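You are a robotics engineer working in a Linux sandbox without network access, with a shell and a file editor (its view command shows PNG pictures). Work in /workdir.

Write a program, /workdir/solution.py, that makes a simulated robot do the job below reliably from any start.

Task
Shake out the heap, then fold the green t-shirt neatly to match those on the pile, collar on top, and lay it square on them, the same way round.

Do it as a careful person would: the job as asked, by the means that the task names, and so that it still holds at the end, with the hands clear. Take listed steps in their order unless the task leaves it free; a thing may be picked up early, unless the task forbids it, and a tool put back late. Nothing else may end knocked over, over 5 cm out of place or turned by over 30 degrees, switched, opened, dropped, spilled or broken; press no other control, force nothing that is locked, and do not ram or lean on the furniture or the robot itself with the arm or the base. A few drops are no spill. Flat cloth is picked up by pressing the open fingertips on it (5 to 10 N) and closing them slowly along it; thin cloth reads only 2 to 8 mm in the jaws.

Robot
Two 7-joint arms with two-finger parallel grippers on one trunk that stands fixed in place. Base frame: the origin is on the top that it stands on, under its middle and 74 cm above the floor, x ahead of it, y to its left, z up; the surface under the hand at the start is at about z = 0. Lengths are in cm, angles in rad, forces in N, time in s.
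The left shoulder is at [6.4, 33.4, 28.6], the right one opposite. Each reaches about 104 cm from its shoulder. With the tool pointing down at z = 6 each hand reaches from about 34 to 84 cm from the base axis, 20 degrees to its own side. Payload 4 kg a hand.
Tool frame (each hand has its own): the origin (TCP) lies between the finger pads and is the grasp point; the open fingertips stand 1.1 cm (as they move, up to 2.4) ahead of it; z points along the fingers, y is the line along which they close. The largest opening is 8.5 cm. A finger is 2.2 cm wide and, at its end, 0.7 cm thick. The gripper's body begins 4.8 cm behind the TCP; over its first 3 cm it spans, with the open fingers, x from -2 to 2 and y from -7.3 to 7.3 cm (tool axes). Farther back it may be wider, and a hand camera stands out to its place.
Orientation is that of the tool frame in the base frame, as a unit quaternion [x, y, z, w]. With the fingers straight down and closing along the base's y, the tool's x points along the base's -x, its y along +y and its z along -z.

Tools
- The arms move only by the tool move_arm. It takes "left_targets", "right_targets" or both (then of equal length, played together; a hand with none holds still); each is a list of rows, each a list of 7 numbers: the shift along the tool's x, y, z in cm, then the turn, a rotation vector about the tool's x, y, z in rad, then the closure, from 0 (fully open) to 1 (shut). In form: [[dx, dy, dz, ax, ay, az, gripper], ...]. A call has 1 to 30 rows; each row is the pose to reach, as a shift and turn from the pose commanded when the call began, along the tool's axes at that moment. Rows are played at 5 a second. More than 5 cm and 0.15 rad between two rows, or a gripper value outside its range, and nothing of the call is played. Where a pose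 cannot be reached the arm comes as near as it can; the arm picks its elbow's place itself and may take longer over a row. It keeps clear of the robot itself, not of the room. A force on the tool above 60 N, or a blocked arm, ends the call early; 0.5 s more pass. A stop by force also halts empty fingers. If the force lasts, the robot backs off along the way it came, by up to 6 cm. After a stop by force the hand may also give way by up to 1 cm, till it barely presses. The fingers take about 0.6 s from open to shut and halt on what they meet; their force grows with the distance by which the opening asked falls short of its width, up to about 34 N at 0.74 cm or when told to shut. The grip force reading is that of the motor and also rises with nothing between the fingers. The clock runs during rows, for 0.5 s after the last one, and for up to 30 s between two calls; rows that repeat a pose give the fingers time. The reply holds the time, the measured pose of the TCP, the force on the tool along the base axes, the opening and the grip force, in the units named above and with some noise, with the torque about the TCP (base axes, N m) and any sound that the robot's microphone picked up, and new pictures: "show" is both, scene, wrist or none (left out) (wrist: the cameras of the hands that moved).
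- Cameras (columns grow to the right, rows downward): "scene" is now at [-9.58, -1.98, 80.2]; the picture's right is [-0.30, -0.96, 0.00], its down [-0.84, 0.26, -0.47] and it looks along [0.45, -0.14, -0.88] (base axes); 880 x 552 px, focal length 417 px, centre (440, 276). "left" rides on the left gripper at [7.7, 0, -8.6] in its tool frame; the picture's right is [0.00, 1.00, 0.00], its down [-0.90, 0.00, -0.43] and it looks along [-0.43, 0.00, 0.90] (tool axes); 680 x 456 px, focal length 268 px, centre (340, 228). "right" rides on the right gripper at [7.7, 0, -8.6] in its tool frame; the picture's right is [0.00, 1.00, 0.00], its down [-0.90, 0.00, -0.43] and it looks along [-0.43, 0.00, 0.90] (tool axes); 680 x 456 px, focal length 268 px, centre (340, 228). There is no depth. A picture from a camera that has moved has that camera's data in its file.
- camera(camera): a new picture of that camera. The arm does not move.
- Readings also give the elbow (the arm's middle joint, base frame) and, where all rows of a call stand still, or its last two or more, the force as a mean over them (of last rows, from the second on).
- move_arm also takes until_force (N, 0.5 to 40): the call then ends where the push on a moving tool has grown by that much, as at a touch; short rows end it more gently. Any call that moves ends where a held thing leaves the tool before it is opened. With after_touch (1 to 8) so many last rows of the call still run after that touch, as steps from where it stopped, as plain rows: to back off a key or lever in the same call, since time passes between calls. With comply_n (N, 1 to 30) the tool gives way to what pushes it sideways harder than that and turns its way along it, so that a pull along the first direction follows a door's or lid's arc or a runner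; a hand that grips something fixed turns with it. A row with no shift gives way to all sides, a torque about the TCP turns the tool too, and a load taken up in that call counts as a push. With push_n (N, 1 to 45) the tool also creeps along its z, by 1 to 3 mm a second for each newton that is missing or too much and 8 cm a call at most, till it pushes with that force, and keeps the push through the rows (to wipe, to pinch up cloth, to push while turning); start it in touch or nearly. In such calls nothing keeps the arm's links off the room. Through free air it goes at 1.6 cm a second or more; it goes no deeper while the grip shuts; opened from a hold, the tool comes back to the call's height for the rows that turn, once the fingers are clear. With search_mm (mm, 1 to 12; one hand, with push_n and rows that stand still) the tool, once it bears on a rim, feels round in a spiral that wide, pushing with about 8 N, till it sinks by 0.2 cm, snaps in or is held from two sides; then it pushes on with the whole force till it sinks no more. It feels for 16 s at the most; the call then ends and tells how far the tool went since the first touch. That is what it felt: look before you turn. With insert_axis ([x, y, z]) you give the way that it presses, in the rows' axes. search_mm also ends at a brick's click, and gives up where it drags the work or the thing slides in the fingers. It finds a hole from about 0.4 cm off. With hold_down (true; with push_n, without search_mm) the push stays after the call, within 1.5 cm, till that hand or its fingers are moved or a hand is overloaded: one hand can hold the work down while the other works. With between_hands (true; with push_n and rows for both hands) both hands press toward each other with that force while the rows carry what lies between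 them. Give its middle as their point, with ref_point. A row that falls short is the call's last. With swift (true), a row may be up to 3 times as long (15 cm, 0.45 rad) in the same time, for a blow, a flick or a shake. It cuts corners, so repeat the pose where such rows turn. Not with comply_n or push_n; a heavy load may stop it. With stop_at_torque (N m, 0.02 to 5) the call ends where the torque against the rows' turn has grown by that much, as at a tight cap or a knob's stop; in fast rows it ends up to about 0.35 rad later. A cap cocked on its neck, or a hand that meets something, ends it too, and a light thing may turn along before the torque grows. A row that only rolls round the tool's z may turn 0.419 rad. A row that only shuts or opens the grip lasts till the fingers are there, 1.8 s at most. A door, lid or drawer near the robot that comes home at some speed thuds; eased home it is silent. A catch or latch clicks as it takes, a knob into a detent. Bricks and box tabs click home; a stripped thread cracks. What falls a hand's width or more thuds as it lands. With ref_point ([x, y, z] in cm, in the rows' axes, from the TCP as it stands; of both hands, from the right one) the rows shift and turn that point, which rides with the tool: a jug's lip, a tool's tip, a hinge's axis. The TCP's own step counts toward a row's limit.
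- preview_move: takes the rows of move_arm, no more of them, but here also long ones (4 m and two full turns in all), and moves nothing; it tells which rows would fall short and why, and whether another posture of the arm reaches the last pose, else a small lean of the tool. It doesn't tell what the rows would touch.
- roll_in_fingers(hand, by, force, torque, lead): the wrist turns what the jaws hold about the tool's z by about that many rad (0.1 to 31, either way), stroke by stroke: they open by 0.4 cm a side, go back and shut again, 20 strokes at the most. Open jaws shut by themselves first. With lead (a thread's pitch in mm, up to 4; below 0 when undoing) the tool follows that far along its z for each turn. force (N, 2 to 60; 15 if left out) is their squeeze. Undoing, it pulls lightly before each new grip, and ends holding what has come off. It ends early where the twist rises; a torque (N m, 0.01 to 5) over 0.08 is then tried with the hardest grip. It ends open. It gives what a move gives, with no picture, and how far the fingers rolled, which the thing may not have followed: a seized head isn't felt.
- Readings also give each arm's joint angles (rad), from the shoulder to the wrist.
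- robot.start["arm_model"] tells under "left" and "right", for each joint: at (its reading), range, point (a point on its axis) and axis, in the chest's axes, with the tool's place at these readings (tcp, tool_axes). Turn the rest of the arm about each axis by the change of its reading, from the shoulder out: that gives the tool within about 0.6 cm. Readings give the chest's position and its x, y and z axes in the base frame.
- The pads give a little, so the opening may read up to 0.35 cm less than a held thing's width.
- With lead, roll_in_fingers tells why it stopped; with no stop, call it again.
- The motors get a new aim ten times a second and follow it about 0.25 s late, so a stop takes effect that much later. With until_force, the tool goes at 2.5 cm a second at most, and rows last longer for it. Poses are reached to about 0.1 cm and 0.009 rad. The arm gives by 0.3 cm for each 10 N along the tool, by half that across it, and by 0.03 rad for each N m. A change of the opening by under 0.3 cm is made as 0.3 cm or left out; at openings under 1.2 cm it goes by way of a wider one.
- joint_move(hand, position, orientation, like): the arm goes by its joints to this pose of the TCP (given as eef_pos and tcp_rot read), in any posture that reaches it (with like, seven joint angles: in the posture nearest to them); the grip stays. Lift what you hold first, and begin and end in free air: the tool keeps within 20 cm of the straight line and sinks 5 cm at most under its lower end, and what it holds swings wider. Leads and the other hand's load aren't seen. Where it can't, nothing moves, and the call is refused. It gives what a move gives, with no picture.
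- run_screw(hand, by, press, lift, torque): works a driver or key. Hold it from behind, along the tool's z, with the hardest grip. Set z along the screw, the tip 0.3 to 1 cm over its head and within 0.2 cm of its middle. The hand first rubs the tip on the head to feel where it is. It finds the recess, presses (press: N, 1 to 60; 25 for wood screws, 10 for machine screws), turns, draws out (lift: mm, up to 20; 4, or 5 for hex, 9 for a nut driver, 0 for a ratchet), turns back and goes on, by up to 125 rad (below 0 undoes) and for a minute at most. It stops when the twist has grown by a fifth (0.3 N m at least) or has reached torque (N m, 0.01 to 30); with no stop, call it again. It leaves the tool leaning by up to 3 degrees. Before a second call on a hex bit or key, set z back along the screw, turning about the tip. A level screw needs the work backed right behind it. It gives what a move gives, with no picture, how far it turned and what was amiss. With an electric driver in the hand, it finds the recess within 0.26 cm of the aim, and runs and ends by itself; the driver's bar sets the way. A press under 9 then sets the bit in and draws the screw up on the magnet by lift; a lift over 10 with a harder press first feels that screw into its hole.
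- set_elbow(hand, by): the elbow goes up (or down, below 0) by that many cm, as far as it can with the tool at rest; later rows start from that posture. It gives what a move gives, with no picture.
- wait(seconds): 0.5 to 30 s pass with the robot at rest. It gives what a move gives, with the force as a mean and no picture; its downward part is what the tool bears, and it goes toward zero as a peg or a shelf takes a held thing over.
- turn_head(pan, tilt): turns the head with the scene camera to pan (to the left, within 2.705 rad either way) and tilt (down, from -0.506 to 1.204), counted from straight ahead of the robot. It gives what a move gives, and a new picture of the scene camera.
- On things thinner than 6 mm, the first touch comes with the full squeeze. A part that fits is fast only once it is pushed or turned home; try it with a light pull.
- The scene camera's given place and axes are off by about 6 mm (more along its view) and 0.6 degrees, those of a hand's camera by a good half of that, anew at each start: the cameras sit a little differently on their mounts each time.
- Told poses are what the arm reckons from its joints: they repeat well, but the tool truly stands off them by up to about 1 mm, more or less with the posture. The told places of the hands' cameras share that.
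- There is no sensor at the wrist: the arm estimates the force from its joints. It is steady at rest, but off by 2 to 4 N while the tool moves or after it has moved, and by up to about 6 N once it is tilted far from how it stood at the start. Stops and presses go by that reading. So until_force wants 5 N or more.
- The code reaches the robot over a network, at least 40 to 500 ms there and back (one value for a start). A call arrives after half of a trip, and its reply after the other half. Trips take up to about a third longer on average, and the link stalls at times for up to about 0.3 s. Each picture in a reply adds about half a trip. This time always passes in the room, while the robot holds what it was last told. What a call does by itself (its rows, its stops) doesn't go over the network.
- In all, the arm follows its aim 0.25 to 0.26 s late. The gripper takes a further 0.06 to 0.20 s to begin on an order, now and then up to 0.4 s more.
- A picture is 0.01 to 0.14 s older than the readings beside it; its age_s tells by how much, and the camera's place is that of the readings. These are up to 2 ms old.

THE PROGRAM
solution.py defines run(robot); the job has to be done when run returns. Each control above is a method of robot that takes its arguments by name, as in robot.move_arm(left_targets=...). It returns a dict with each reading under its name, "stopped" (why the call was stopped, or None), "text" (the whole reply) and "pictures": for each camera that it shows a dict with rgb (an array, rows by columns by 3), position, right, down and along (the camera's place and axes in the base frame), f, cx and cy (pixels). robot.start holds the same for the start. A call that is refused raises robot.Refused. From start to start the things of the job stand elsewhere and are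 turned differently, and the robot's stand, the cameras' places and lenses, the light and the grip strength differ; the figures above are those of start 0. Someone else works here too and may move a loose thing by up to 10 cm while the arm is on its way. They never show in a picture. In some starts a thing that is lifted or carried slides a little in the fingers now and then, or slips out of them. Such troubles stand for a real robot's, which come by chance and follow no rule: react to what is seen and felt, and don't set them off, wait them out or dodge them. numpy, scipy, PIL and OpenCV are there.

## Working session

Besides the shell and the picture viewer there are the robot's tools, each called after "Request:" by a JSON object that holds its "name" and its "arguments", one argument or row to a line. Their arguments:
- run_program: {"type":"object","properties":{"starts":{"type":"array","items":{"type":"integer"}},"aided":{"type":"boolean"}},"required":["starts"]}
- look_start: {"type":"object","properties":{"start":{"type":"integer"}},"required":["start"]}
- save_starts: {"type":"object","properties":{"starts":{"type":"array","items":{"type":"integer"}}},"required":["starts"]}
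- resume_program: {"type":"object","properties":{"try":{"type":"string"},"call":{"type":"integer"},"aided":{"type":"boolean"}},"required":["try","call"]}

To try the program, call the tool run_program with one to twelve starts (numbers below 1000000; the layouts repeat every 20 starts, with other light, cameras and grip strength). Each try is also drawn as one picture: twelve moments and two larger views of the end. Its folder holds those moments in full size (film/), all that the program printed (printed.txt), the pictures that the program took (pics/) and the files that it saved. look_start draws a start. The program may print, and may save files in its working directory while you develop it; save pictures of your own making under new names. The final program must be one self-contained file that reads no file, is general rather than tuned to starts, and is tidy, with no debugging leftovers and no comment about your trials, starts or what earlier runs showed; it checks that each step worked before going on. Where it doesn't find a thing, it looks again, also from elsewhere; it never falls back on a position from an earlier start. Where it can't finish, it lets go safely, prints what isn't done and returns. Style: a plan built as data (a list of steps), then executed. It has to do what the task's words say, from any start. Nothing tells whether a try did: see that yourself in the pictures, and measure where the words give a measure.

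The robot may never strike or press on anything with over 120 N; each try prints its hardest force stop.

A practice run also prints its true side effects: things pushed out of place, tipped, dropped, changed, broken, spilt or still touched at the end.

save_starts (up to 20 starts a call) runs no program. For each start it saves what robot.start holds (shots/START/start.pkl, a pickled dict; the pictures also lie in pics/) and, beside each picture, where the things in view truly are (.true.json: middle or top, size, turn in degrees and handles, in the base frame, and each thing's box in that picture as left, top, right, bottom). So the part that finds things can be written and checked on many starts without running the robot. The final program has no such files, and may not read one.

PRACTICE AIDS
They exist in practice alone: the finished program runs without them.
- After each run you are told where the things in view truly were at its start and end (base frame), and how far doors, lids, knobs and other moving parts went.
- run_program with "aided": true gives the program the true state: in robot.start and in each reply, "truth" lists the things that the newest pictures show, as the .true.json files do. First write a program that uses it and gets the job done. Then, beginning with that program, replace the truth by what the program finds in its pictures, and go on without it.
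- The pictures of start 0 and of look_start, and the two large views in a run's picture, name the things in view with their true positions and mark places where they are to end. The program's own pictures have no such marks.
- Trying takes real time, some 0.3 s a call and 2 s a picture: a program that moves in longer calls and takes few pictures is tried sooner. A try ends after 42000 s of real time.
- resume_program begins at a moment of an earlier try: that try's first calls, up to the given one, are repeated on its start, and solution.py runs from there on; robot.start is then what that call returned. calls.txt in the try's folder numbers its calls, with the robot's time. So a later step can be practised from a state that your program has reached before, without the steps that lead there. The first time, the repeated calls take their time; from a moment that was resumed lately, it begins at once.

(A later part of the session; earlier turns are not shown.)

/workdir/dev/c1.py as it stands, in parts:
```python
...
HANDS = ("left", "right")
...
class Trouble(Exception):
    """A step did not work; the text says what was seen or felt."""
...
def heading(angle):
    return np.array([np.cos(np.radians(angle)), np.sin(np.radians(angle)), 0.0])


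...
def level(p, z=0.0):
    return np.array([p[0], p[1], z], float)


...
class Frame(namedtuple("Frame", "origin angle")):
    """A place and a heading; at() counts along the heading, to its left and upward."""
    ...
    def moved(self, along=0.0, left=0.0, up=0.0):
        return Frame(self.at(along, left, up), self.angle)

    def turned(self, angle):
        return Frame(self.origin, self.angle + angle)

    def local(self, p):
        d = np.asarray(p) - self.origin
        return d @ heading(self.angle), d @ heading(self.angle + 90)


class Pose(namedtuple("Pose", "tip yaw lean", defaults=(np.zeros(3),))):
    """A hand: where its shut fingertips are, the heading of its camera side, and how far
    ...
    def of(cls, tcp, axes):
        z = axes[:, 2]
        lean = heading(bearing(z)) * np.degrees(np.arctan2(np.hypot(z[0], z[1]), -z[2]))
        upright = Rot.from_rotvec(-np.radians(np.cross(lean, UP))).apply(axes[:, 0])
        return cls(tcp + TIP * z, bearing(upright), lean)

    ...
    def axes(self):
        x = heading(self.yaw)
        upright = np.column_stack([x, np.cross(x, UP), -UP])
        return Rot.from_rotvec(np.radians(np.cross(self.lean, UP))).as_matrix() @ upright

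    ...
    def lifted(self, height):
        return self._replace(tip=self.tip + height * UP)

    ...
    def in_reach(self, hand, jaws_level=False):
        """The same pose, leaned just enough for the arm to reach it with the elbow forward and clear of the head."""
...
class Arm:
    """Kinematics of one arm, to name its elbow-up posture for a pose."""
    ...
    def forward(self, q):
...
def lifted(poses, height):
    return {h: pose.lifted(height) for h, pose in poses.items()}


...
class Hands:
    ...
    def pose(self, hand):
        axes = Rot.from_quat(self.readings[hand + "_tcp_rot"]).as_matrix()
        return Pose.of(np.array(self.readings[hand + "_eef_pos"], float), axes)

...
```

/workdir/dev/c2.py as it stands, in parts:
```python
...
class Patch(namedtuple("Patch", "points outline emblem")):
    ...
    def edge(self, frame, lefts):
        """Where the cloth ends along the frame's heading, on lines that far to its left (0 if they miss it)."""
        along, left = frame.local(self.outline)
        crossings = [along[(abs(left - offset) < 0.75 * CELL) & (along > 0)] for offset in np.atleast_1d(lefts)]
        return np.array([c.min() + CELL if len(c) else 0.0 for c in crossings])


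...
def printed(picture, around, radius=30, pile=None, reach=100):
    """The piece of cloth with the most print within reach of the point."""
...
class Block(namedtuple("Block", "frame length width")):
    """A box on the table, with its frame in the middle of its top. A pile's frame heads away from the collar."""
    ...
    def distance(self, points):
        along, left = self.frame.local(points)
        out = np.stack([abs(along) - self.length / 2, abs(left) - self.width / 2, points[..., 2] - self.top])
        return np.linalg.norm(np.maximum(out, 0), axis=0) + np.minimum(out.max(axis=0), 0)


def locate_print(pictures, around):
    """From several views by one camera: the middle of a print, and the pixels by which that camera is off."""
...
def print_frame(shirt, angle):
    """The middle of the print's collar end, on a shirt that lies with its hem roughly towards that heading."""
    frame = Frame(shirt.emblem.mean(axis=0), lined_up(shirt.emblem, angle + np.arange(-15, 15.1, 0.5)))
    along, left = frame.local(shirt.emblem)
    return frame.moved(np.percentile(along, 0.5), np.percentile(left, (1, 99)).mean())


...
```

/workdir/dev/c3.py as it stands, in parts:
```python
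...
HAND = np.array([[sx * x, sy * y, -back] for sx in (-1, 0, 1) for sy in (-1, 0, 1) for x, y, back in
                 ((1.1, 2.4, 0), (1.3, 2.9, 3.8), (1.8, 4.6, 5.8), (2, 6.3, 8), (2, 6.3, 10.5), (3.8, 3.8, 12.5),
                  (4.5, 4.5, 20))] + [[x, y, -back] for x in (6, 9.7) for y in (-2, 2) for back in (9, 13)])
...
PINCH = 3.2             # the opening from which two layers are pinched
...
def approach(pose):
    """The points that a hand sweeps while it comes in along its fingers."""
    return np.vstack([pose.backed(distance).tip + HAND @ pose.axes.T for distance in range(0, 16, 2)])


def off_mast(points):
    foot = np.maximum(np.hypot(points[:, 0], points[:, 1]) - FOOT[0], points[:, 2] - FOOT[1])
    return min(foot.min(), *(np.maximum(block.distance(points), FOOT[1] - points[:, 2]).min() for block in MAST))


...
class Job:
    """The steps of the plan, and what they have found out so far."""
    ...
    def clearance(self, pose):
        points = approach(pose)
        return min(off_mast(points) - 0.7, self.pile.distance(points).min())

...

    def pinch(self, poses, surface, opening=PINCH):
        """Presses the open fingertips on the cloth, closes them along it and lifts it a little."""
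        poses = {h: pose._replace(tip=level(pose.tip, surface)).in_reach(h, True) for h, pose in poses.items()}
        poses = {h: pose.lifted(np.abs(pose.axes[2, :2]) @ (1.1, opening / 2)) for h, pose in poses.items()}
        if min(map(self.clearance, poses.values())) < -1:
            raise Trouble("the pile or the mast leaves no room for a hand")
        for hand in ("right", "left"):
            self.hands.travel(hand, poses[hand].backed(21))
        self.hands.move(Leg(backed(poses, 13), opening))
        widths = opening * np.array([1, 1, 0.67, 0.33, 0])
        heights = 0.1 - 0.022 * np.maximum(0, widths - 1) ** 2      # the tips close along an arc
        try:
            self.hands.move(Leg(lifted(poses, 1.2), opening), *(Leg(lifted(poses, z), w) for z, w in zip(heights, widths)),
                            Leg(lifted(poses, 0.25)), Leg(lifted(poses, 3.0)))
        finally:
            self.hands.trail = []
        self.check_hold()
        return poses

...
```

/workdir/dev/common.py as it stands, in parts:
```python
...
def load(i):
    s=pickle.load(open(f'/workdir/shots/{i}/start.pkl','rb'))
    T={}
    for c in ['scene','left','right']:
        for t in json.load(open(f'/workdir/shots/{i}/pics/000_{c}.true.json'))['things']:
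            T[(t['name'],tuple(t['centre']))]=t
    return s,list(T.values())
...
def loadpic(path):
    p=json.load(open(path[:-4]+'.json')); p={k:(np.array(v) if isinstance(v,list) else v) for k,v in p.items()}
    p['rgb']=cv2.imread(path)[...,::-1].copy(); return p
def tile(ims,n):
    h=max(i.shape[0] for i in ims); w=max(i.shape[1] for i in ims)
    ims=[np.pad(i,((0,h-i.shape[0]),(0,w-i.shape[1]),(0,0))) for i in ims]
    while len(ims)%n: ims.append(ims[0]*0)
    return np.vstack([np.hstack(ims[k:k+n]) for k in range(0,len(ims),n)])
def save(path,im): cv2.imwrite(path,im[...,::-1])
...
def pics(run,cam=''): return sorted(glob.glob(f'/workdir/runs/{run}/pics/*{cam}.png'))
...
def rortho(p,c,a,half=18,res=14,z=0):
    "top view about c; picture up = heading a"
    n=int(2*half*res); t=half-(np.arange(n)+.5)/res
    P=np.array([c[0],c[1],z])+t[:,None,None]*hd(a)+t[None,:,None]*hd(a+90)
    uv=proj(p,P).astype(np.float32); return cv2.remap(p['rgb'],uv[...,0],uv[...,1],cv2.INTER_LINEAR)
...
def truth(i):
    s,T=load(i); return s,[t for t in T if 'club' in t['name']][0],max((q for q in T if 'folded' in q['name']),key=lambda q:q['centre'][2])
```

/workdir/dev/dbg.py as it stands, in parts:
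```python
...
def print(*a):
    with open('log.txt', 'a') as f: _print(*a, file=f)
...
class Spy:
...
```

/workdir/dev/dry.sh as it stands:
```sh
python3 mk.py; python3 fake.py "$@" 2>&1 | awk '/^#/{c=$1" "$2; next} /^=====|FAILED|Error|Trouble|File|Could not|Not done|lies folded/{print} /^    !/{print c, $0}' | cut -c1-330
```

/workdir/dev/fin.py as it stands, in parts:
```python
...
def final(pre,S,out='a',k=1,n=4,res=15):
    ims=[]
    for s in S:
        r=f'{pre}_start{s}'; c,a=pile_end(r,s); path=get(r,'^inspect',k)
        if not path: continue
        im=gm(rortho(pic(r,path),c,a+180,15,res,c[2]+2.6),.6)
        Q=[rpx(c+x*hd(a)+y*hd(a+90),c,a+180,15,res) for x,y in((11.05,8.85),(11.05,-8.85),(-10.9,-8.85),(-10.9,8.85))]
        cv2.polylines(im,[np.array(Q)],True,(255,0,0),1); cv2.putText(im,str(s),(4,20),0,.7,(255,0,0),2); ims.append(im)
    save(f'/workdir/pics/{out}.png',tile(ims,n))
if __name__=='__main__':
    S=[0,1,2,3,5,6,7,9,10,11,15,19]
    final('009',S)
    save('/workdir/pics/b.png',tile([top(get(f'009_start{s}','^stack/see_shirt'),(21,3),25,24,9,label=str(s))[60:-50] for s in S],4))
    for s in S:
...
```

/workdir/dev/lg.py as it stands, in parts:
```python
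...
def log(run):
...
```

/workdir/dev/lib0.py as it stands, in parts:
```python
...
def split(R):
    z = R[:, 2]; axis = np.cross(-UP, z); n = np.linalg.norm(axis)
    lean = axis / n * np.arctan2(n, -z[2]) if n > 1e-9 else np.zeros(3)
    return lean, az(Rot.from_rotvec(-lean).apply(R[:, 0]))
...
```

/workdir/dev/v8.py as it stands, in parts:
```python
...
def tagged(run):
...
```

```bash
cd /workdir/dev; cat > cl2.py <<'EOF'
from fin import *
exec(open('c1.py').read()+open('c2.py').read()+open('c3.py').read())
np.set_printoptions(precision=1,suppress=True)
for run in ('013_start8','013_start4','012_start4','012_start8','011_start48','011_start44'):
    s=int(run.split('start')[1]); st,_=load(s%20); pl=truth(s%20)[2]; pile=Block(Frame(np.array([*pl['centre'][:2],6.1]),pl['yaw']-90),21.7,17.7)
    for e in log(run):
        if e['tag']=='halve/pinch' and e['name']=='move_arm' and e['l']['w']<1.5:
            for h in HANDS:
                tcp,tool,_,_=Arm(st,h).forward(np.array(e[h[0]]['q'])); p=Pose.of(np.array(e[h[0]]['p']),tool.as_matrix()).lifted(-3)
                pts=approach(p); d=np.array([off_mast(q[None]) for q in pts]); k=d.argmin()
                print(run,h,p.tip,round(p.yaw),p.lean,'mast',d[k].round(1),pts[k],HAND[k%len(HAND)],'pile',pile.distance(pts).min().round(1),e[h[0]]['F'],e[h[0]]['w'])
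EOF
python3 cl2.py; grep -n 'halve/pinch' -A3 ../runs/013_start8/log.txt | grep -v '    [TP] ' | cut -c1-140; python3 -c "
from fin import *
print([(t,list(g)) for t,g in tagged('012_start4') if t.startswith('halve')])"
```

```text
013_start8 left [-14.9  13.3  -0. ] -18 [-0.3 -0.7  0. ] mast 3.6 [-14.9   6.8   8. ] [ 2.   6.3 -8. ] pile 21.5 [ 1.2 -0.2 -0.1] 0.45
013_start8 right [9.  7.3 0.1] 162 [0.5 0.7 0. ] mast -1.5 [ 5.   1.7 12.4] [  2.   -6.3 -10.5] pile 4.7 [-1.9 -1.   0.3] 0.25
013_start4 left [-11.4  14.2   0. ] -16 [-0.2 -0.5  0. ] mast 4.4 [-11.2   7.6   8.1] [ 2.   6.3 -8. ] pile 18.0 [-1.  -0.2 -1.6] 0.36
013_start4 right [11.4  8.5  0.1] 164 [-0.1 -0.4  0. ] mast 1.0 [7.8 3.1 8.1] [ 2.  -6.3 -8. ] pile 2.8 [ 0.7 -0.7 -2.6] 0.31
012_start4 left [-14.2  13.6   0. ] -19 [-0.1 -0.2  0. ] mast 3.8 [-14.4   7.    8. ] [ 2.   6.3 -8. ] pile 19.7 [-0.8 -0.4 -1. ] 0.36
012_start4 right [8.3 7.3 0. ] 161 [-0.1  0.2  0. ] mast -1.2 [ 4.4  2.  12.5] [  2.   -6.3 -10.5] pile 4.3 [-0.7  1.  -0.6] 0.36
012_start8 left [-12.1  12.2   0. ] -18 [-0.1  0.2  0. ] mast 2.3 [-12.1   5.5  14. ] [ 2.   6.3 -8. ] pile 18.5 [ 0.6  0.  -1.7] 0.4
012_start8 right [10.3  8.   0. ] 162 [-0.1  0.1  0. ] mast -0.3 [ 6.5  2.6 10. ] [ 2.  -6.3 -8. ] pile 4.0 [-0.5 -0.3 -1.7] 0.28
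011_start48 left [-13.2  14.2   0. ] -17 [-0.  -0.6  0. ] mast 4.5 [-13.1   7.7   8.1] [ 2.   6.3 -8. ] pile 20.6 [ 0.3  1.2 -0.9] 0.35
011_start48 right [8.4 9.  0. ] 164 [-0.1  0.2  0. ] mast -0.1 [ 6.7  2.9 10. ] [ 0.  -6.3 -8. ] pile 5.8 [ 0.4  1.  -0.8] 0.32
011_start44 left [-12.6  13.4   0.1] -14 [-0.4 -0.4  0. ] mast 3.6 [-12.1   6.8   8.2] [ 2.   6.3 -8. ] pile 18.5 [-0.3 -0.2 -0.2] 0.35
011_start44 right [13.8  9.1  0. ] 167 [-0.   0.1  0. ] mast 3.6 [10.4  3.4  8. ] [ 2.  -6.3 -8. ] pile 1.2 [0.3 0.9 0.2] 0.41
197:#47 halve/pinch/travel joint_move rows=0 t=142.7 real=2133   
198-    r p=[8.88, 7.22, 23.42] F=[-0.9, 0.1, 0.6] w=3.55 g=0.1 q=[1.44, 0.3, -0.08, 1.75, 0.03, 1.09, 1.31]
201:#48 halve/pinch/travel joint_move rows=0 t=151.2 real=2348   
202-    l p=[-14.9, 13.41, 23.35] F=[-0.5, -0.1, 2.4] w=3.52 g=0.2 q=[2.29, 0.05, -0.1, 2.07, 0.0, 1.03, -2.09]
205:#49 halve/pinch move_arm rows=2 t=152.7 real=2388   
206-    l p=[-14.88, 13.38, 15.49] F=[-0.3, -0.1, 1.0] w=3.2 g=0.1 q=[2.3, 0.19, -0.1, 2.23, 0.03, 0.73, -2.11] 
207-    r p=[8.9, 7.14, 15.37] F=[-0.5, -0.9, 0.1] w=3.25 g=0.1 q=[1.46, 0.41, -0.05, 1.88, 0.03, 0.85, 1.32]
--
210:#50 halve/pinch move_arm rows=10 t=161.6 real=2728   
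211-    l p=[-14.89, 13.37, 5.37] F=[1.2, -0.2, -0.1] w=0.45 g=6.9 q=[2.38, 0.46, -0.01, 2.36, 0.03, 0.31, -2.11] 
212-    r p=[8.93, 7.23, 5.45] F=[-1.9, -1.0, 0.3] w=0.25 g=4.7 q=[1.47, 0.6, -0.04, 1.99, 0.06, 0.54, 1.28]
[('halve/see_shirt/look/look_down:camera', ['right']), ('halve/pinch:move_arm', ['left', 'right']), ('halve/shake:move_arm', ['scene']), ('halve/release:move_arm', ['left', 'right', 'scene']), ('halve/release:move_arm', ['scene'])]
```

```bash
cd /workdir/dev; python3 - <<'EOF'
s=open('c3.py').read()
def rep(a,b):
    global s
    assert s.count(a)==1,a
    s=s.replace(a,b)
rep('''    def pinch(self, poses, surface, opening=PINCH):
        """Presses the open fingertips on the cloth, closes them along it and lifts it a little."""
        poses = {h: pose._replace(tip=level(pose.tip, surface)).in_reach(h, True) for h, pose in poses.items()}
        poses = {h: pose.lifted(np.abs(pose.axes[2, :2]) @ (1.1, opening / 2)) for h, pose in poses.items()}
        if min(map(self.clearance, poses.values())) < -1:
            raise Trouble("the pile or the mast leaves no room for a hand")
''','''    def set_on(self, hand, pose, surface, opening):
        """The pose with the open fingertips on the surface, leaned about the jaws' line if the pile or the mast is near."""
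        def leaned(angle):
            stance = Pose(level(pose.tip, surface), pose.yaw, pose.lean + angle * heading(pose.yaw)).in_reach(hand, True)
            return stance.lifted(np.abs(stance.axes[2, :2]) @ (1.1, opening / 2))
        best = max(map(leaned, sorted(range(-16, 17, 4), key=abs)), key=lambda stance: min(self.clearance(stance), -0.5))
        if self.clearance(best) < -1:
            raise Trouble("the pile or the mast leaves no room for the %s hand" % hand)
        return best

    def pinch(self, poses, surface, opening=PINCH):
        """Presses the open fingertips on the cloth, closes them along it and lifts it a little."""
        poses = {h: self.set_on(h, pose, surface, opening) for h, pose in poses.items()}
''')
open('c3.py','w').write(s)
EOF
cat > r2.py <<'EOF'

V = dict(limit=1e9)
core_run = run
def run(robot):
    import traceback
    np.set_printoptions(precision=2, suppress=True, legacy="1.25")
    try:
        core_run(Spy(robot))
    except Exception:
        print("FAILED", traceback.format_exc())
EOF
cat > cl3.py <<'EOF'
from fin import *
import time
exec(open('c1.py').read()+open('c2.py').read()+open('c3.py').read())
np.set_printoptions(precision=1,suppress=True)
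for run in sorted(os.listdir('/workdir/runs')):
    if run[:3] not in('011','012','013') or not os.path.exists(f'/workdir/runs/{run}/log.txt'): continue
    s=int(run.split('start')[1]); st,_=load(s%20); pl=truth(s%20)[2]; job=Job.__new__(Job); job.pile=Block(Frame(np.array([*pl['centre'][:2],6.1]),pl['yaw']-90),21.7,17.7)
    for e in log(run):
        if e['tag'].endswith('/pinch') and e['name']=='move_arm' and 'l' in e and 'r' in e and (e['l']['w']<1.5 or e['l']['p'][2]<9):
            for h in HANDS:
                tcp,tool,_,_=Arm(st,h).forward(np.array(e[h[0]]['q'])); p=Pose.of(np.array(e[h[0]]['p']),tool.as_matrix())
                g4=e['tag'].startswith(('stack','take')); top=g4 and s%20 in(4,8)
                try:
                    b=job.set_on(h,p,6.1*top,5.6 if top else 4.8 if g4 else 3.2)
                    if np.linalg.norm(b.lean-p.lean)>2.5: print(run,e['tag'],h,p.tip,p.lean,'->',b.lean,round(job.clearance(b),1))
                except Trouble as t: print(run,e['tag'],h,p.tip,t)
EOF
python3 cl3.py; bash dry.sh 0 1 2 3 4 5 6 7 8 9 10 11 12 13 14 15 16 17 18 19 | grep -v 'gap 1\.[0-9]\|gap 2\.0' | paste -sd' ' | cut -c1-1500
```

```text
011_start48 halve/pinch right [8.4 9.  3. ] [-0.1  0.2  0. ] -> [-15.5   4.5   0. ] -0.2
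012_start4 halve/pinch right [8.3 7.3 3. ] [-0.1  0.2  0. ] -> [-15.2   5.5   0. ] -0.4
012_start8 halve/pinch right [10.3  8.   3. ] [-0.1  0.1  0. ] -> [-3.9  1.4  0. ] -0.3
013_start8 halve/pinch right [9.  7.3 3.1] [0.5 0.7 0. ] -> [-10.9   4.3   0. ] -0.4
013_start9 halve/pinch right [ 35.8 -19.4   6. ] the pile or the mast leaves no room for the right hand
===== 0 The shirt lies folded on the pile. ===== 1 #2 find_pile/look/travel     ! gap -0.9 rightlink-endwall The shirt lies folded on the pile. ===== 2 The shirt lies folded on the pile. ===== 3 The shirt lies folded on the pile. ===== 4 The shirt lies folded on the pile. ===== 5 The shirt lies folded on the pile. ===== 6 The shirt lies folded on the pile. ===== 7 #62 stack     ! row 8/9 gap 0.7 rightlink-endwall The shirt lies folded on the pile. ===== 8 The shirt lies folded on the pile. ===== 9 The shirt lies folded on the pile. ===== 10 #2 find_pile/look/travel     ! gap 0.7 rightupper-backwall The shirt lies folded on the pile. ===== 11 The shirt lies folded on the pile. ===== 12 The shirt lies folded on the pile. ===== 13 The shirt lies folded on the pile. ===== 14 The shirt lies folded on the pile. ===== 15 The shirt lies folded on the pile. ===== 16 #2 find_pile/look/travel     ! gap -0.6 rightlink-endwall The shirt lies folded on the pile. ===== 17 The shirt lies folded on the pile. ===== 18 The shirt lies folded on the pile. ===== 19 The shirt lies folded on the pile.
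```

```bash
cd /workdir/dev; cat c1.py c2.py c3.py c4.py > /workdir/solution.py; cp /workdir/solution.py final_016.py; cd /workdir; python3 -c "import solution"; python3 -m pyflakes solution.py 2>&1 | head; grep -n 'open(\|V\[\|show\|truth' solution.py; wc -l solution.py
```

```text
python3.13: No module named pyflakes
280:    """The column, row and depth at which a picture shows the points."""
311:    """The part of a picture that shows the pile; green at its rim goes to the pile or to other cloth, whichever is nearer."""
464:            raise Trouble("a shoulder does not show")
867 solution.py
```

Request:
{"name": "run_program", "arguments": {
  "starts": [60,61,62,63,64,65,66,67,68,69,70,71]
}}

```text
start 60: the program ran to its end; ended at 194 s after 68 calls; force stops 0; side effects: none; picture: runs/016_start60/film.png
truly, at the start (base frame, cm): green club t-shirt middle [24.3, -17.7, 3.4], its own corners (two of the hem, then the upper outer ends) [[28.8, -11.1, 0.1], [25.2, -17.3, 0.1], [13.7, -15.2, 0.1], [33.7, -18.3, 0.1]], the middle of its top edge [17.0, -23.0, 0.8], 19% lying open; folded green t-shirt middle [42.0, -34.9, 5.2], turned 129.0 degrees; folded green t-shirt middle [40.8, -35.2, 3.1], turned 130.0 degrees; folded green t-shirt middle [41.5, -35.0, 1.0], turned 128.0 degrees
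truly, at the end (base frame, cm): green club t-shirt middle [42.3, -34.8, 7.6], its own corners (two of the hem, then the upper outer ends) [[35.4, -39.0, 6.4], [31.4, -36.6, 6.6], [44.1, -38.2, 8.4], [38.9, -34.0, 6.5]], the middle of its top edge [33.2, -40.8, 6.6], 29% lying open; folded green t-shirt middle [42.0, -34.9, 5.2], turned 129.0 degrees; folded green t-shirt middle [40.8, -35.2, 3.1], turned 130.0 degrees; folded green t-shirt middle [41.5, -35.0, 1.0], turned 128.0 degrees
The shirt lies folded on the pile.

start 61: the program ran to its end; ended at 224 s after 68 calls; force stops 0; side effects: none; picture: runs/016_start61/film.png
truly, at the start (base frame, cm): green club t-shirt middle [27.8, -10.8, 3.4], its own corners (two of the hem, then the upper outer ends) [[31.5, -3.8, 0.1], [28.5, -10.3, 0.1], [16.9, -9.5, 0.1], [37.1, -10.4, 0.1]], the middle of its top edge [21.0, -16.8, 0.8], 20% lying open; folded green t-shirt middle [45.5, -28.1, 5.2], turned 150.0 degrees; folded green t-shirt middle [44.9, -29.1, 3.1], turned 151.0 degrees; folded green t-shirt middle [45.8, -29.0, 1.0], turned 148.0 degrees
truly, at the end (base frame, cm): green club t-shirt middle [45.8, -27.6, 7.5], its own corners (two of the hem, then the upper outer ends) [[42.3, -34.0, 6.4], [39.1, -34.0, 6.9], [44.7, -31.4, 7.1], [41.9, -26.0, 6.3]], the middle of its top edge [40.0, -37.5, 6.4], 29% lying open; folded green t-shirt middle [45.5, -28.1, 5.2], turned 150.0 degrees; folded green t-shirt middle [44.9, -29.1, 3.1], turned 151.0 degrees; folded green t-shirt middle [45.8, -29.0, 1.0], turned 148.0 degrees
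The shirt lies folded on the pile.

start 62: the program ran to its end; ended at 201 s after 68 calls; force stops 0; side effects: none; picture: runs/016_start62/film.png
truly, at the start (base frame, cm): green club t-shirt middle [22.5, -15.1, 3.4], its own corners (two of the hem, then the upper outer ends) [[28.6, -9.9, 0.1], [23.4, -14.9, 0.1], [12.9, -9.9, 0.1], [31.3, -18.2, 0.1]], the middle of its top edge [14.0, -18.2, 0.8], 20% lying open; folded green t-shirt middle [39.1, -33.5, 5.2], turned 112.0 degrees; folded green t-shirt middle [38.2, -33.7, 3.1], turned 113.0 degrees; folded green t-shirt middle [39.2, -34.1, 1.0], turned 110.0 degrees
truly, at the end (base frame, cm): green club t-shirt middle [40.1, -33.2, 7.4], its own corners (two of the hem, then the upper outer ends) [[33.7, -38.3, 6.4], [31.1, -35.2, 7.0], [38.9, -35.4, 7.0], [39.1, -31.3, 6.7]], the middle of its top edge [29.1, -36.5, 6.5], 29% lying open; folded green t-shirt middle [39.1, -33.5, 5.2], turned 112.0 degrees; folded green t-shirt middle [38.2, -33.7, 3.1], turned 113.0 degrees; folded green t-shirt middle [39.2, -34.1, 1.0], turned 110.0 degrees
The shirt lies folded on the pile.

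start 63: the program ran to its end; ended at 206 s after 68 calls; force stops 0; side effects: none; picture: runs/016_start63/film.png
truly, at the start (base frame, cm): green club t-shirt middle [25.9, -8.3, 3.4], its own corners (two of the hem, then the upper outer ends) [[32.9, -4.5, 0.1], [26.8, -8.4, 0.1], [17.5, -1.2, 0.1], [33.9, -13.2, 0.1]], the middle of its top edge [16.9, -9.6, 0.8], 20% lying open; folded green t-shirt middle [34.1, -32.6, 5.2], turned 160.0 degrees; folded green t-shirt middle [33.3, -33.1, 3.1], turned 161.0 degrees; folded green t-shirt middle [34.1, -32.8, 1.0], turned 159.0 degrees
truly, at the end (base frame, cm): green club t-shirt middle [34.2, -31.5, 7.7], its own corners (two of the hem, then the upper outer ends) [[30.1, -38.0, 6.4], [27.5, -38.7, 6.9], [37.5, -32.6, 8.1], [30.2, -34.3, 6.3]], the middle of its top edge [29.0, -41.0, 6.7], 27% lying open; folded green t-shirt middle [34.1, -32.6, 5.2], turned 160.0 degrees; folded green t-shirt middle [33.3, -33.1, 3.1], turned 161.0 degrees; folded green t-shirt middle [34.1, -32.8, 1.0], turned 159.0 degrees
The shirt lies folded on the pile.

start 64: the program ran to its end; ended at 313 s after 100 calls; force stops 0; side effects: none; picture: runs/016_start64/film.png
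truly, at the start (base frame, cm): green club t-shirt middle [0.6, 15.9, 3.4], its own corners (two of the hem, then the upper outer ends) [[7.7, 19.5, 0.1], [1.5, 15.9, 0.1], [-7.5, 23.3, 0.1], [8.4, 10.8, 0.1]], the middle of its top edge [-8.4, 14.9, 0.8], 20% lying open; folded green t-shirt middle [16.3, -9.3, 5.2], turned 140.0 degrees; folded green t-shirt middle [15.7, -10.5, 3.1], turned 142.0 degrees; folded green t-shirt middle [16.3, -10.3, 1.0], turned 139.0 degrees
truly, at the end (base frame, cm): green club t-shirt middle [16.1, -9.4, 7.7], its own corners (two of the hem, then the upper outer ends) [[10.2, -17.4, 6.4], [5.7, -9.5, 6.4], [16.8, -10.7, 7.2], [11.8, -10.6, 7.0]], the middle of its top edge [9.3, -16.0, 7.1], 27% lying open; folded green t-shirt middle [16.6, -9.8, 5.2], turned 138.0 degrees; folded green t-shirt middle [15.8, -10.7, 3.1], turned 140.0 degrees; folded green t-shirt middle [16.3, -10.2, 1.0], turned 139.0 degrees
Could not fold it in half: the pile or the mast leaves no room for the right hand.
Could not fold it in half: the pile or the mast leaves no room for the right hand.
Could not fold it in half: the pile or the mast leaves no room for the right hand.
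The shirt lies folded on the pile.

start 65: the program ran to its end; ended at 214 s after 68 calls; force stops 0; side effects: none; picture: runs/016_start65/film.png
truly, at the start (base frame, cm): green club t-shirt middle [17.9, -14.0, 3.4], its own corners (two of the hem, then the upper outer ends) [[20.9, -6.6, 0.1], [18.7, -13.4, 0.1], [7.0, -13.7, 0.1], [27.2, -12.7, 0.1]], the middle of its top edge [11.8, -20.7, 0.8], 20% lying open; folded green t-shirt middle [45.2, -24.5, 5.2], turned 124.0 degrees; folded green t-shirt middle [43.8, -24.4, 3.1], turned 126.0 degrees; folded green t-shirt middle [44.7, -24.5, 1.0], turned 123.0 degrees
truly, at the end (base frame, cm): green club t-shirt middle [45.9, -23.9, 7.9], its own corners (two of the hem, then the upper outer ends) [[38.7, -25.9, 6.4], [35.3, -25.9, 6.7], [47.7, -26.8, 8.7], [41.8, -22.6, 6.4]], the middle of its top edge [37.0, -29.7, 6.7], 26% lying open; folded green t-shirt middle [45.2, -24.5, 5.2], turned 124.0 degrees; folded green t-shirt middle [43.8, -24.4, 3.1], turned 126.0 degrees; folded green t-shirt middle [44.7, -24.5, 1.0], turned 123.0 degrees
The shirt lies folded on the pile.

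start 66: the program ran to its end; ended at 214 s after 68 calls; force stops 0; side effects: none; picture: runs/016_start66/film.png
truly, at the start (base frame, cm): green club t-shirt middle [24.2, -16.9, 3.4], its own corners (two of the hem, then the upper outer ends) [[26.4, -9.2, 0.1], [24.9, -16.3, 0.1], [13.3, -17.9, 0.1], [33.3, -14.6, 0.1]], the middle of its top edge [18.9, -24.2, 0.8], 20% lying open; folded green t-shirt middle [38.1, -32.8, 5.2], turned 117.0 degrees; folded green t-shirt middle [37.0, -32.9, 3.1], turned 118.0 degrees; folded green t-shirt middle [37.9, -33.2, 1.0], turned 116.0 degrees
truly, at the end (base frame, cm): green club t-shirt middle [38.7, -32.2, 7.7], its own corners (two of the hem, then the upper outer ends) [[31.3, -35.1, 6.4], [30.8, -32.3, 7.2], [38.5, -35.8, 7.9], [37.0, -30.2, 6.6]], the middle of its top edge [29.2, -37.2, 6.7], 27% lying open; folded green t-shirt middle [38.1, -32.8, 5.2], turned 117.0 degrees; folded green t-shirt middle [37.0, -32.9, 3.1], turned 118.0 degrees; folded green t-shirt middle [37.9, -33.2, 1.0], turned 116.0 degrees
The shirt lies folded on the pile.

start 67: the program ran to its end; ended at 217 s after 68 calls; force stops 0; side effects: none; picture: runs/016_start67/film.png
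truly, at the start (base frame, cm): green club t-shirt middle [28.4, -11.8, 3.4], its own corners (two of the hem, then the upper outer ends) [[33.9, -6.1, 0.1], [29.3, -11.6, 0.1], [18.3, -7.6, 0.1], [37.5, -14.0, 0.1]], the middle of its top edge [20.3, -15.8, 0.8], 20% lying open; folded green t-shirt middle [46.0, -32.2, 5.2], turned 152.0 degrees; folded green t-shirt middle [45.3, -33.1, 3.1], turned 153.0 degrees; folded green t-shirt middle [46.2, -33.0, 1.0], turned 151.0 degrees
truly, at the end (base frame, cm): green club t-shirt middle [46.2, -31.6, 7.7], its own corners (two of the hem, then the upper outer ends) [[42.8, -39.4, 6.4], [39.5, -37.2, 7.3], [49.2, -34.7, 8.5], [42.1, -31.0, 6.3]], the middle of its top edge [40.6, -40.3, 7.3], 26% lying open; folded green t-shirt middle [46.0, -32.2, 5.2], turned 152.0 degrees; folded green t-shirt middle [45.3, -33.1, 3.1], turned 153.0 degrees; folded green t-shirt middle [46.2, -33.0, 1.0], turned 151.0 degrees
The shirt lies folded on the pile.

start 68: the program ran to its end; ended at 225 s after 70 calls; force stops 0; side effects: none; picture: runs/016_start68/film.png
truly, at the start (base frame, cm): green club t-shirt middle [-0.8, 15.7, 3.4], its own corners (two of the hem, then the upper outer ends) [[5.2, 21.0, 0.1], [0.1, 15.9, 0.1], [-10.4, 20.9, 0.1], [8.1, 12.7, 0.1]], the middle of its top edge [-9.3, 12.5, 0.8], 20% lying open; folded green t-shirt middle [22.3, -3.0, 5.2], turned 146.0 degrees; folded green t-shirt middle [21.8, -4.2, 3.1], turned 147.0 degrees; folded green t-shirt middle [22.6, -4.1, 1.0], turned 144.0 degrees
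truly, at the end (base frame, cm): green club t-shirt middle [22.6, -2.2, 7.4], its own corners (two of the hem, then the upper outer ends) [[18.1, -9.0, 6.4], [15.1, -10.2, 6.4], [22.9, -2.5, 7.4], [21.4, -2.7, 7.0]], the middle of its top edge [16.0, -9.7, 7.1], 30% lying open; folded green t-shirt middle [22.8, -3.5, 5.2], turned 143.0 degrees; folded green t-shirt middle [22.1, -4.5, 3.1], turned 145.0 degrees; folded green t-shirt middle [22.6, -4.0, 1.0], turned 144.0 degrees
The shirt lies folded on the pile.

start 69: the program ran to its end; ended at 207 s after 68 calls; force stops 0; side effects: none; picture: runs/016_start69/film.png
truly, at the start (base frame, cm): green club t-shirt middle [25.0, -17.0, 3.4], its own corners (two of the hem, then the upper outer ends) [[28.7, -9.9, 0.1], [25.8, -16.5, 0.1], [14.1, -15.6, 0.1], [34.3, -16.6, 0.1]], the middle of its top edge [18.2, -23.0, 0.8], 20% lying open; folded green t-shirt middle [43.7, -25.0, 5.2], turned 141.0 degrees; folded green t-shirt middle [43.1, -26.2, 3.1], turned 142.0 degrees; folded green t-shirt middle [43.8, -25.9, 1.0], turned 139.0 degrees
truly, at the end (base frame, cm): green club t-shirt middle [44.2, -24.6, 7.5], its own corners (two of the hem, then the upper outer ends) [[40.4, -30.2, 6.4], [37.7, -29.0, 7.2], [44.4, -30.0, 7.2], [40.3, -23.4, 6.3]], the middle of its top edge [36.6, -33.6, 6.4], 29% lying open; folded green t-shirt middle [43.7, -25.0, 5.2], turned 141.0 degrees; folded green t-shirt middle [43.1, -26.2, 3.1], turned 142.0 degrees; folded green t-shirt middle [43.8, -25.9, 1.0], turned 139.0 degrees
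The shirt lies folded on the pile.

start 70: the program ran to its end; ended at 202 s after 68 calls; force stops 0; side effects: none; picture: runs/016_start70/film.png
truly, at the start (base frame, cm): green club t-shirt middle [17.2, -10.0, 3.4], its own corners (two of the hem, then the upper outer ends) [[24.1, -5.9, 0.1], [18.1, -10.0, 0.1], [8.7, -3.1, 0.1], [25.3, -14.6, 0.1]], the middle of its top edge [8.3, -11.5, 0.8], 20% lying open; folded green t-shirt middle [44.9, -30.9, 5.2], turned 140.0 degrees; folded green t-shirt middle [44.3, -32.0, 3.1], turned 141.0 degrees; folded green t-shirt middle [44.9, -31.8, 1.0], turned 138.0 degrees
truly, at the end (base frame, cm): green club t-shirt middle [45.2, -30.3, 7.8], its own corners (two of the hem, then the upper outer ends) [[40.4, -34.8, 6.4], [36.7, -35.1, 7.0], [46.5, -34.5, 8.2], [43.5, -29.9, 6.5]], the middle of its top edge [38.0, -38.4, 7.3], 27% lying open; folded green t-shirt middle [44.9, -30.9, 5.2], turned 140.0 degrees; folded green t-shirt middle [44.3, -32.0, 3.1], turned 141.0 degrees; folded green t-shirt middle [44.9, -31.8, 1.0], turned 138.0 degrees
The shirt lies folded on the pile.

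start 71: the program ran to its end; ended at 209 s after 68 calls; force stops 0; side effects: none; picture: runs/016_start71/film.png
truly, at the start (base frame, cm): green club t-shirt middle [29.6, -14.3, 3.4], its own corners (two of the hem, then the upper outer ends) [[32.3, -6.8, 0.1], [30.2, -13.7, 0.1], [18.6, -14.4, 0.1], [38.8, -12.6, 0.1]], the middle of its top edge [23.7, -21.2, 0.8], 20% lying open; folded green t-shirt middle [51.0, -27.7, 5.2], turned 121.0 degrees; folded green t-shirt middle [49.6, -27.6, 3.1], turned 122.0 degrees; folded green t-shirt middle [50.6, -27.9, 1.0], turned 120.0 degrees
truly, at the end (base frame, cm): green club t-shirt middle [51.8, -27.8, 7.6], its own corners (two of the hem, then the upper outer ends) [[45.4, -30.6, 6.4], [41.5, -27.2, 6.7], [52.6, -30.5, 7.9], [47.3, -26.3, 6.3]], the middle of its top edge [41.5, -32.7, 6.8], 29% lying open; folded green t-shirt middle [51.0, -27.7, 5.2], turned 121.0 degrees; folded green t-shirt middle [49.6, -27.6, 3.1], turned 122.0 degrees; folded green t-shirt middle [50.6, -27.9, 1.0], turned 120.0 degrees
The shirt lies folded on the pile.
```

```bash
cd /workdir/dev; rm -f ../pics/*.png; cat > ev.py <<'EOF'
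from fin import *
exec(open('c1.py').read()+open('c2.py').read())
np.set_printoptions(precision=1,suppress=True)
def camoff(run,s):
    R=[p for p in pics(run,'right') if not os.path.basename(p).startswith('000')]
    pl=truth(s%20)[2]
    P=[loadpic(p) for p in R[:4]]
    spot=printed(P[0],np.array([*pl['centre'][:2],5.])).emblem.mean(0)
    return locate_print(P[1:4],spot)[1],R
def ev(pre,S,moved={},out='a',res=12,n=4):
    ims=[]
    for s in S:
        run=f'{pre}_start{s}'; off,R=camoff(run,s); pl=truth(s%20)[2]
        x,y,yaw=moved.get(s,(*pl['centre'][:2],pl['yaw'])); c=np.array([x,y,5.2]); a=yaw-90
        p=loadpic(R[-1]); p['cx']+=off[0]; p['cy']+=off[1]
        F=Frame(level(c,7.6),a); st=printed(p,F.origin,reach=13); em=print_frame(st,a)
        E={k:st.edge(F.turned(t),np.arange(-w,w+.1,.5)) for k,t,w in(('fold',0,7),('collar',180,7),('L',90,8),('R',270,8))}
        half=dict(fold=11.45,collar=11.45,L=9.45,R=9.45)
        med={k:np.median(v) for k,v in E.items()}; med['collar']=np.percentile(E['collar'],90)
        print(s,f"size {med['fold']+med['collar']:.1f}x{med['L']+med['R']:.1f}",' '.join(f"{k} {med[k]-half[k]:+.1f}(max{E[k].max()-half[k]:+.1f})" for k in E),f'print aside {F.local(em.origin)[1]:+.1f} turn {em.angle-a:+.0f}')
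        im=gm(rortho(p,c,a+180,15,res,7.6),.6)
        Q=[rpx(c+x*hd(a)+y*hd(a+90),c,a+180,15,res) for x,y in((11.45,9.45),(11.45,-9.45),(-11.45,-9.45),(-11.45,9.45))]
        cv2.polylines(im,[np.array(Q)],True,(255,0,0),1); cv2.putText(im,str(s),(4,20),0,.7,(255,0,0),2); ims.append(im)
    save(f'/workdir/pics/{out}.png',tile(ims,n)); print('saved')
if __name__=='__main__': ev('016',range(60,72),{64:(16.6,-9.8,138),68:(22.8,-3.5,143)})
EOF
python3 ev.py
```

```text
60 size 21.8x19.0 fold -1.0(max-0.9) collar -0.1(max+0.3) L -0.2(max+0.3) R +0.2(max+1.2) print aside -0.8 turn -3
61 size 22.2x18.6 fold -0.6(max+0.2) collar -0.1(max+0.4) L -0.3(max+0.3) R +0.0(max+0.8) print aside -0.6 turn +0
62 size 21.9x19.3 fold -0.2(max+0.4) collar -0.8(max-0.3) L -0.0(max+0.2) R +0.5(max+1.1) print aside -0.4 turn +2
63 size 18.1x18.4 fold -3.8(max+0.1) collar -1.0(max-0.5) L -0.3(max-0.0) R -0.1(max+0.2) print aside +0.9 turn -6
64 size 21.8x19.4 fold -0.7(max-0.2) collar -0.4(max-0.3) L +0.9(max+1.2) R -0.4(max+0.4) print aside -0.4 turn +2
65 size 22.2x19.0 fold +0.2(max+0.7) collar -1.0(max-0.7) L -0.1(max+0.1) R +0.2(max+0.5) print aside -1.0 turn -2
66 size 21.9x19.0 fold -0.1(max+0.8) collar -0.9(max-0.6) L -0.1(max+0.0) R +0.3(max+0.5) print aside -0.7 turn +2
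67 size 21.6x18.7 fold -0.7(max-0.5) collar -0.6(max-0.3) L +0.1(max+0.3) R -0.2(max+0.9) print aside -0.5 turn -4
68 size 23.6x21.1 fold -0.3(max+1.0) collar +0.9(max+1.2) L +1.9(max+2.5) R +0.3(max+0.8) print aside +0.3 turn +8
69 size 22.8x19.0 fold -0.3(max+0.2) collar +0.2(max+0.5) L -0.1(max+0.0) R +0.1(max+0.8) print aside -0.4 turn +2
70 size 22.3x18.9 fold -0.0(max+0.5) collar -0.6(max-0.4) L -0.2(max+0.3) R +0.1(max+0.8) print aside -0.5 turn +2
71 size 22.5x19.2 fold -0.3(max+0.4) collar -0.1(max+0.2) L -0.6(max-0.0) R +0.9(max+1.4) print aside -1.2 turn -3
saved
```

View /workdir/pics/a.png

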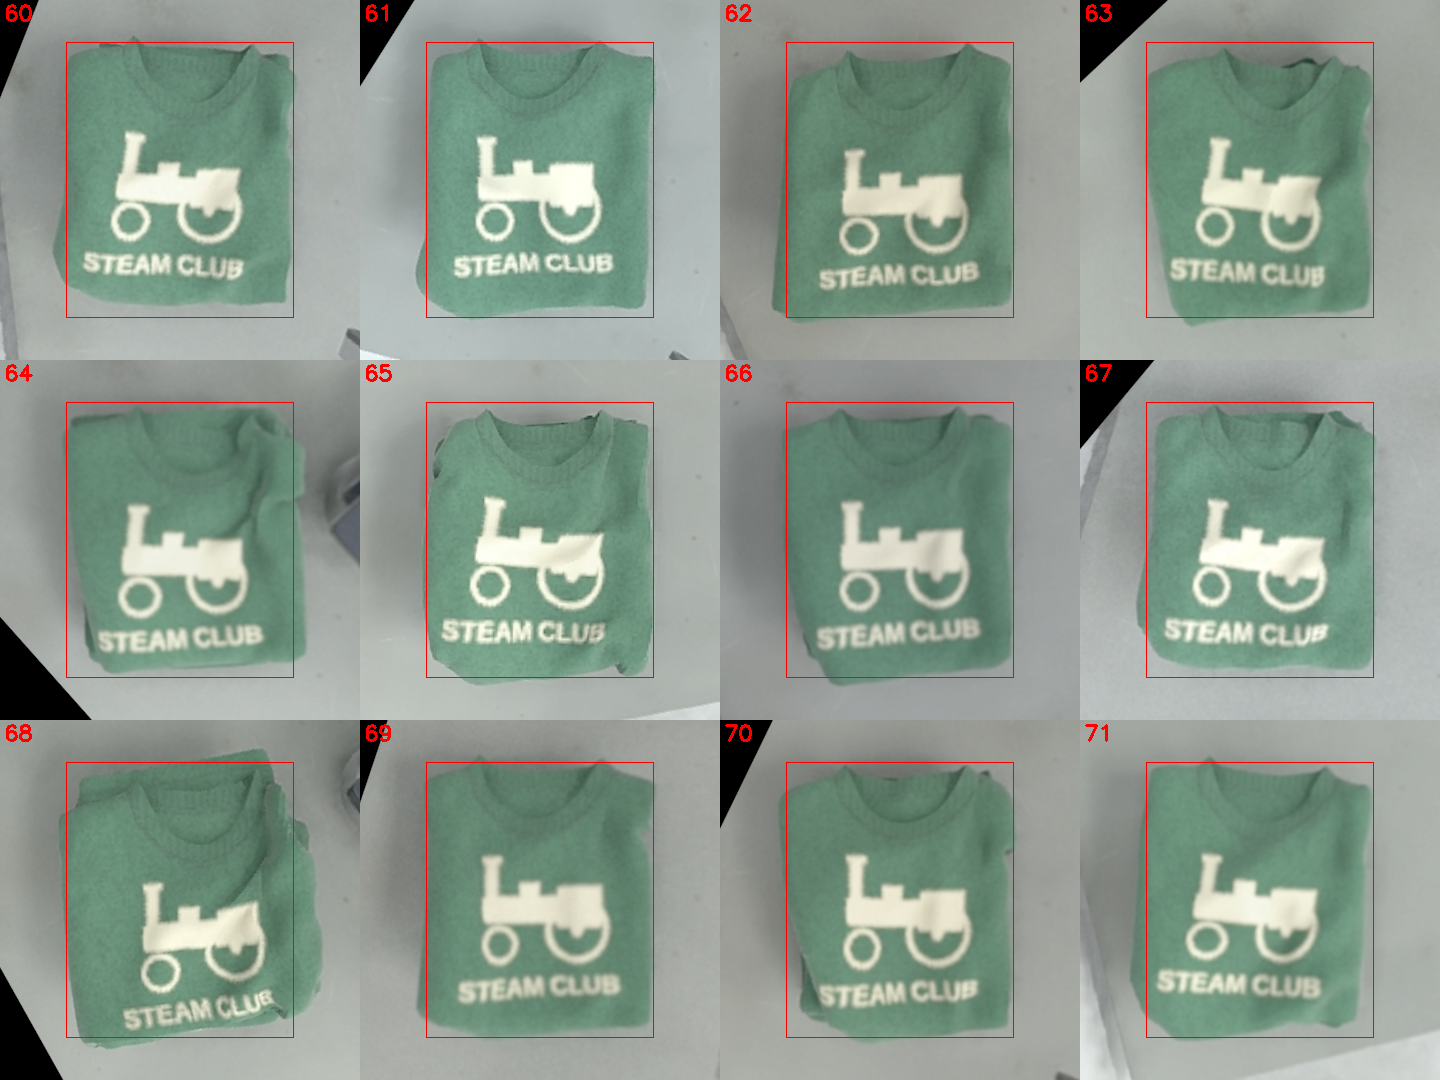

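```bash
cd /workdir/dev; for r in 013_start4 013_start8 012_start4 012_start8; do echo == $r; awk '/^#/{c=$1" "$2" "$3} /^    P/{if($0!=l)print c,$0; l=$0}' ../runs/$r/log.txt; done; cat > c68.py <<'EOF'
from ev import *
ims=[]
for s in (64,68):
    run=f'016_start{s}'; off,R=camoff(run,s); pl=truth(s%20)[2]; print([os.path.basename(p)[:3] for p in R])
    def P(path):
        p=loadpic(path); p['cx']+=off[0]; p['cy']+=off[1]; return p
    c=np.array(pl['centre']); a=pl['yaw']-90
    for k in ((-3,-2) if s==68 else (7,-3,-2)):
        if k==-2:
            im=gm(rortho(P(R[k]),c,a+180,26,8,6.9),.6)
            Q=[rpx(c+x*hd(a)+y*hd(a+90),c,a+180,26,8) for x,y in((11.45,9.45),(11.45,-9.45),(-11.45,-9.45),(-11.45,9.45))]
            cv2.polylines(im,[np.array(Q)],True,(255,0,0),1)
        else: im=gm(rortho(P(R[k]),(0,16),79,26,8,.4),.6)
        cv2.putText(im,f'{s} {k}',(4,20),0,.7,(255,0,0),2); ims.append(im)
for run,s in(('013_start4',4),('013_start8',8),('012_start8',8)):
    pl=truth(s%20)[2]; c=np.array(pl['centre']); a=pl['yaw']-90
    path=get(run,'^(measure_half|stack|check_half)/.*look_down',-1)
    im=gm(rortho(pic(run,path),c,a+180,26,8,6.9),.6)
    Q=[rpx(c+x*hd(a)+y*hd(a+90),c,a+180,26,8) for x,y in((11.45,9.45),(11.45,-9.45),(-11.45,-9.45),(-11.45,9.45))]
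    cv2.polylines(im,[np.array(Q)],True,(255,0,0),1); cv2.putText(im,run,(4,20),0,.7,(255,0,0),2); ims.append(im)
save('/workdir/pics/b.png',tile(ims,4)); print('saved')
EOF
python3 c68.py
```

```text
== 013_start4
#1 find_pile/search turn_head     P [16.3, -9.3, 5.2] 140.0
#12 feel_pile move_arm     P [16.3, -9.3, 5.0] 140.0
#13 feel_pile move_arm     P [16.3, -9.3, 5.2] 140.0
#62 take_side/pinch move_arm     P [16.3, -9.3, 5.2] 141.0
#63 stack move_arm     P [16.6, -9.8, 5.2] 138.0
== 013_start8
#1 find_pile/search turn_head     P [22.3, -3.0, 5.2] 146.0
#12 feel_pile move_arm     P [22.3, -3.0, 5.0] 146.0
#13 feel_pile move_arm     P [22.3, -3.0, 5.2] 146.0
#62 take_side/pinch move_arm     P [22.2, -3.0, 5.2] 147.0
#63 stack move_arm     P [22.1, -2.9, 5.2] 147.0
== 012_start4
#11 feel_pile move_arm     P [16.3, -9.3, 5.2] 140.0
#12 feel_pile move_arm     P [16.3, -9.3, 5.1] 140.0
#13 feel_pile move_arm     P [16.3, -9.3, 5.2] 140.0
#62 stack/pinch move_arm     P [16.3, -9.3, 5.2] 141.0
#64 stack/pinch move_arm     P [16.3, -9.4, 5.2] 141.0
#65 stack move_arm     P [16.6, -9.8, 5.2] 138.0
== 012_start8
#11 feel_pile move_arm     P [22.3, -3.0, 5.2] 146.0
#12 feel_pile move_arm     P [22.3, -3.0, 5.0] 146.0
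#13 feel_pile move_arm     P [22.3, -3.0, 5.2] 146.0
#63 stack/pinch move_arm     P [22.4, -3.1, 5.2] 145.0
#65 stack/pinch move_arm     P [22.5, -3.2, 5.2] 145.0
['006', '008', '011', '013', '020', '028', '044', '061', '062', '063', '066', '081', '098', '114', '128']
['006', '008', '011', '013', '020', '028', '044', '062', '080', '095']
saved
```

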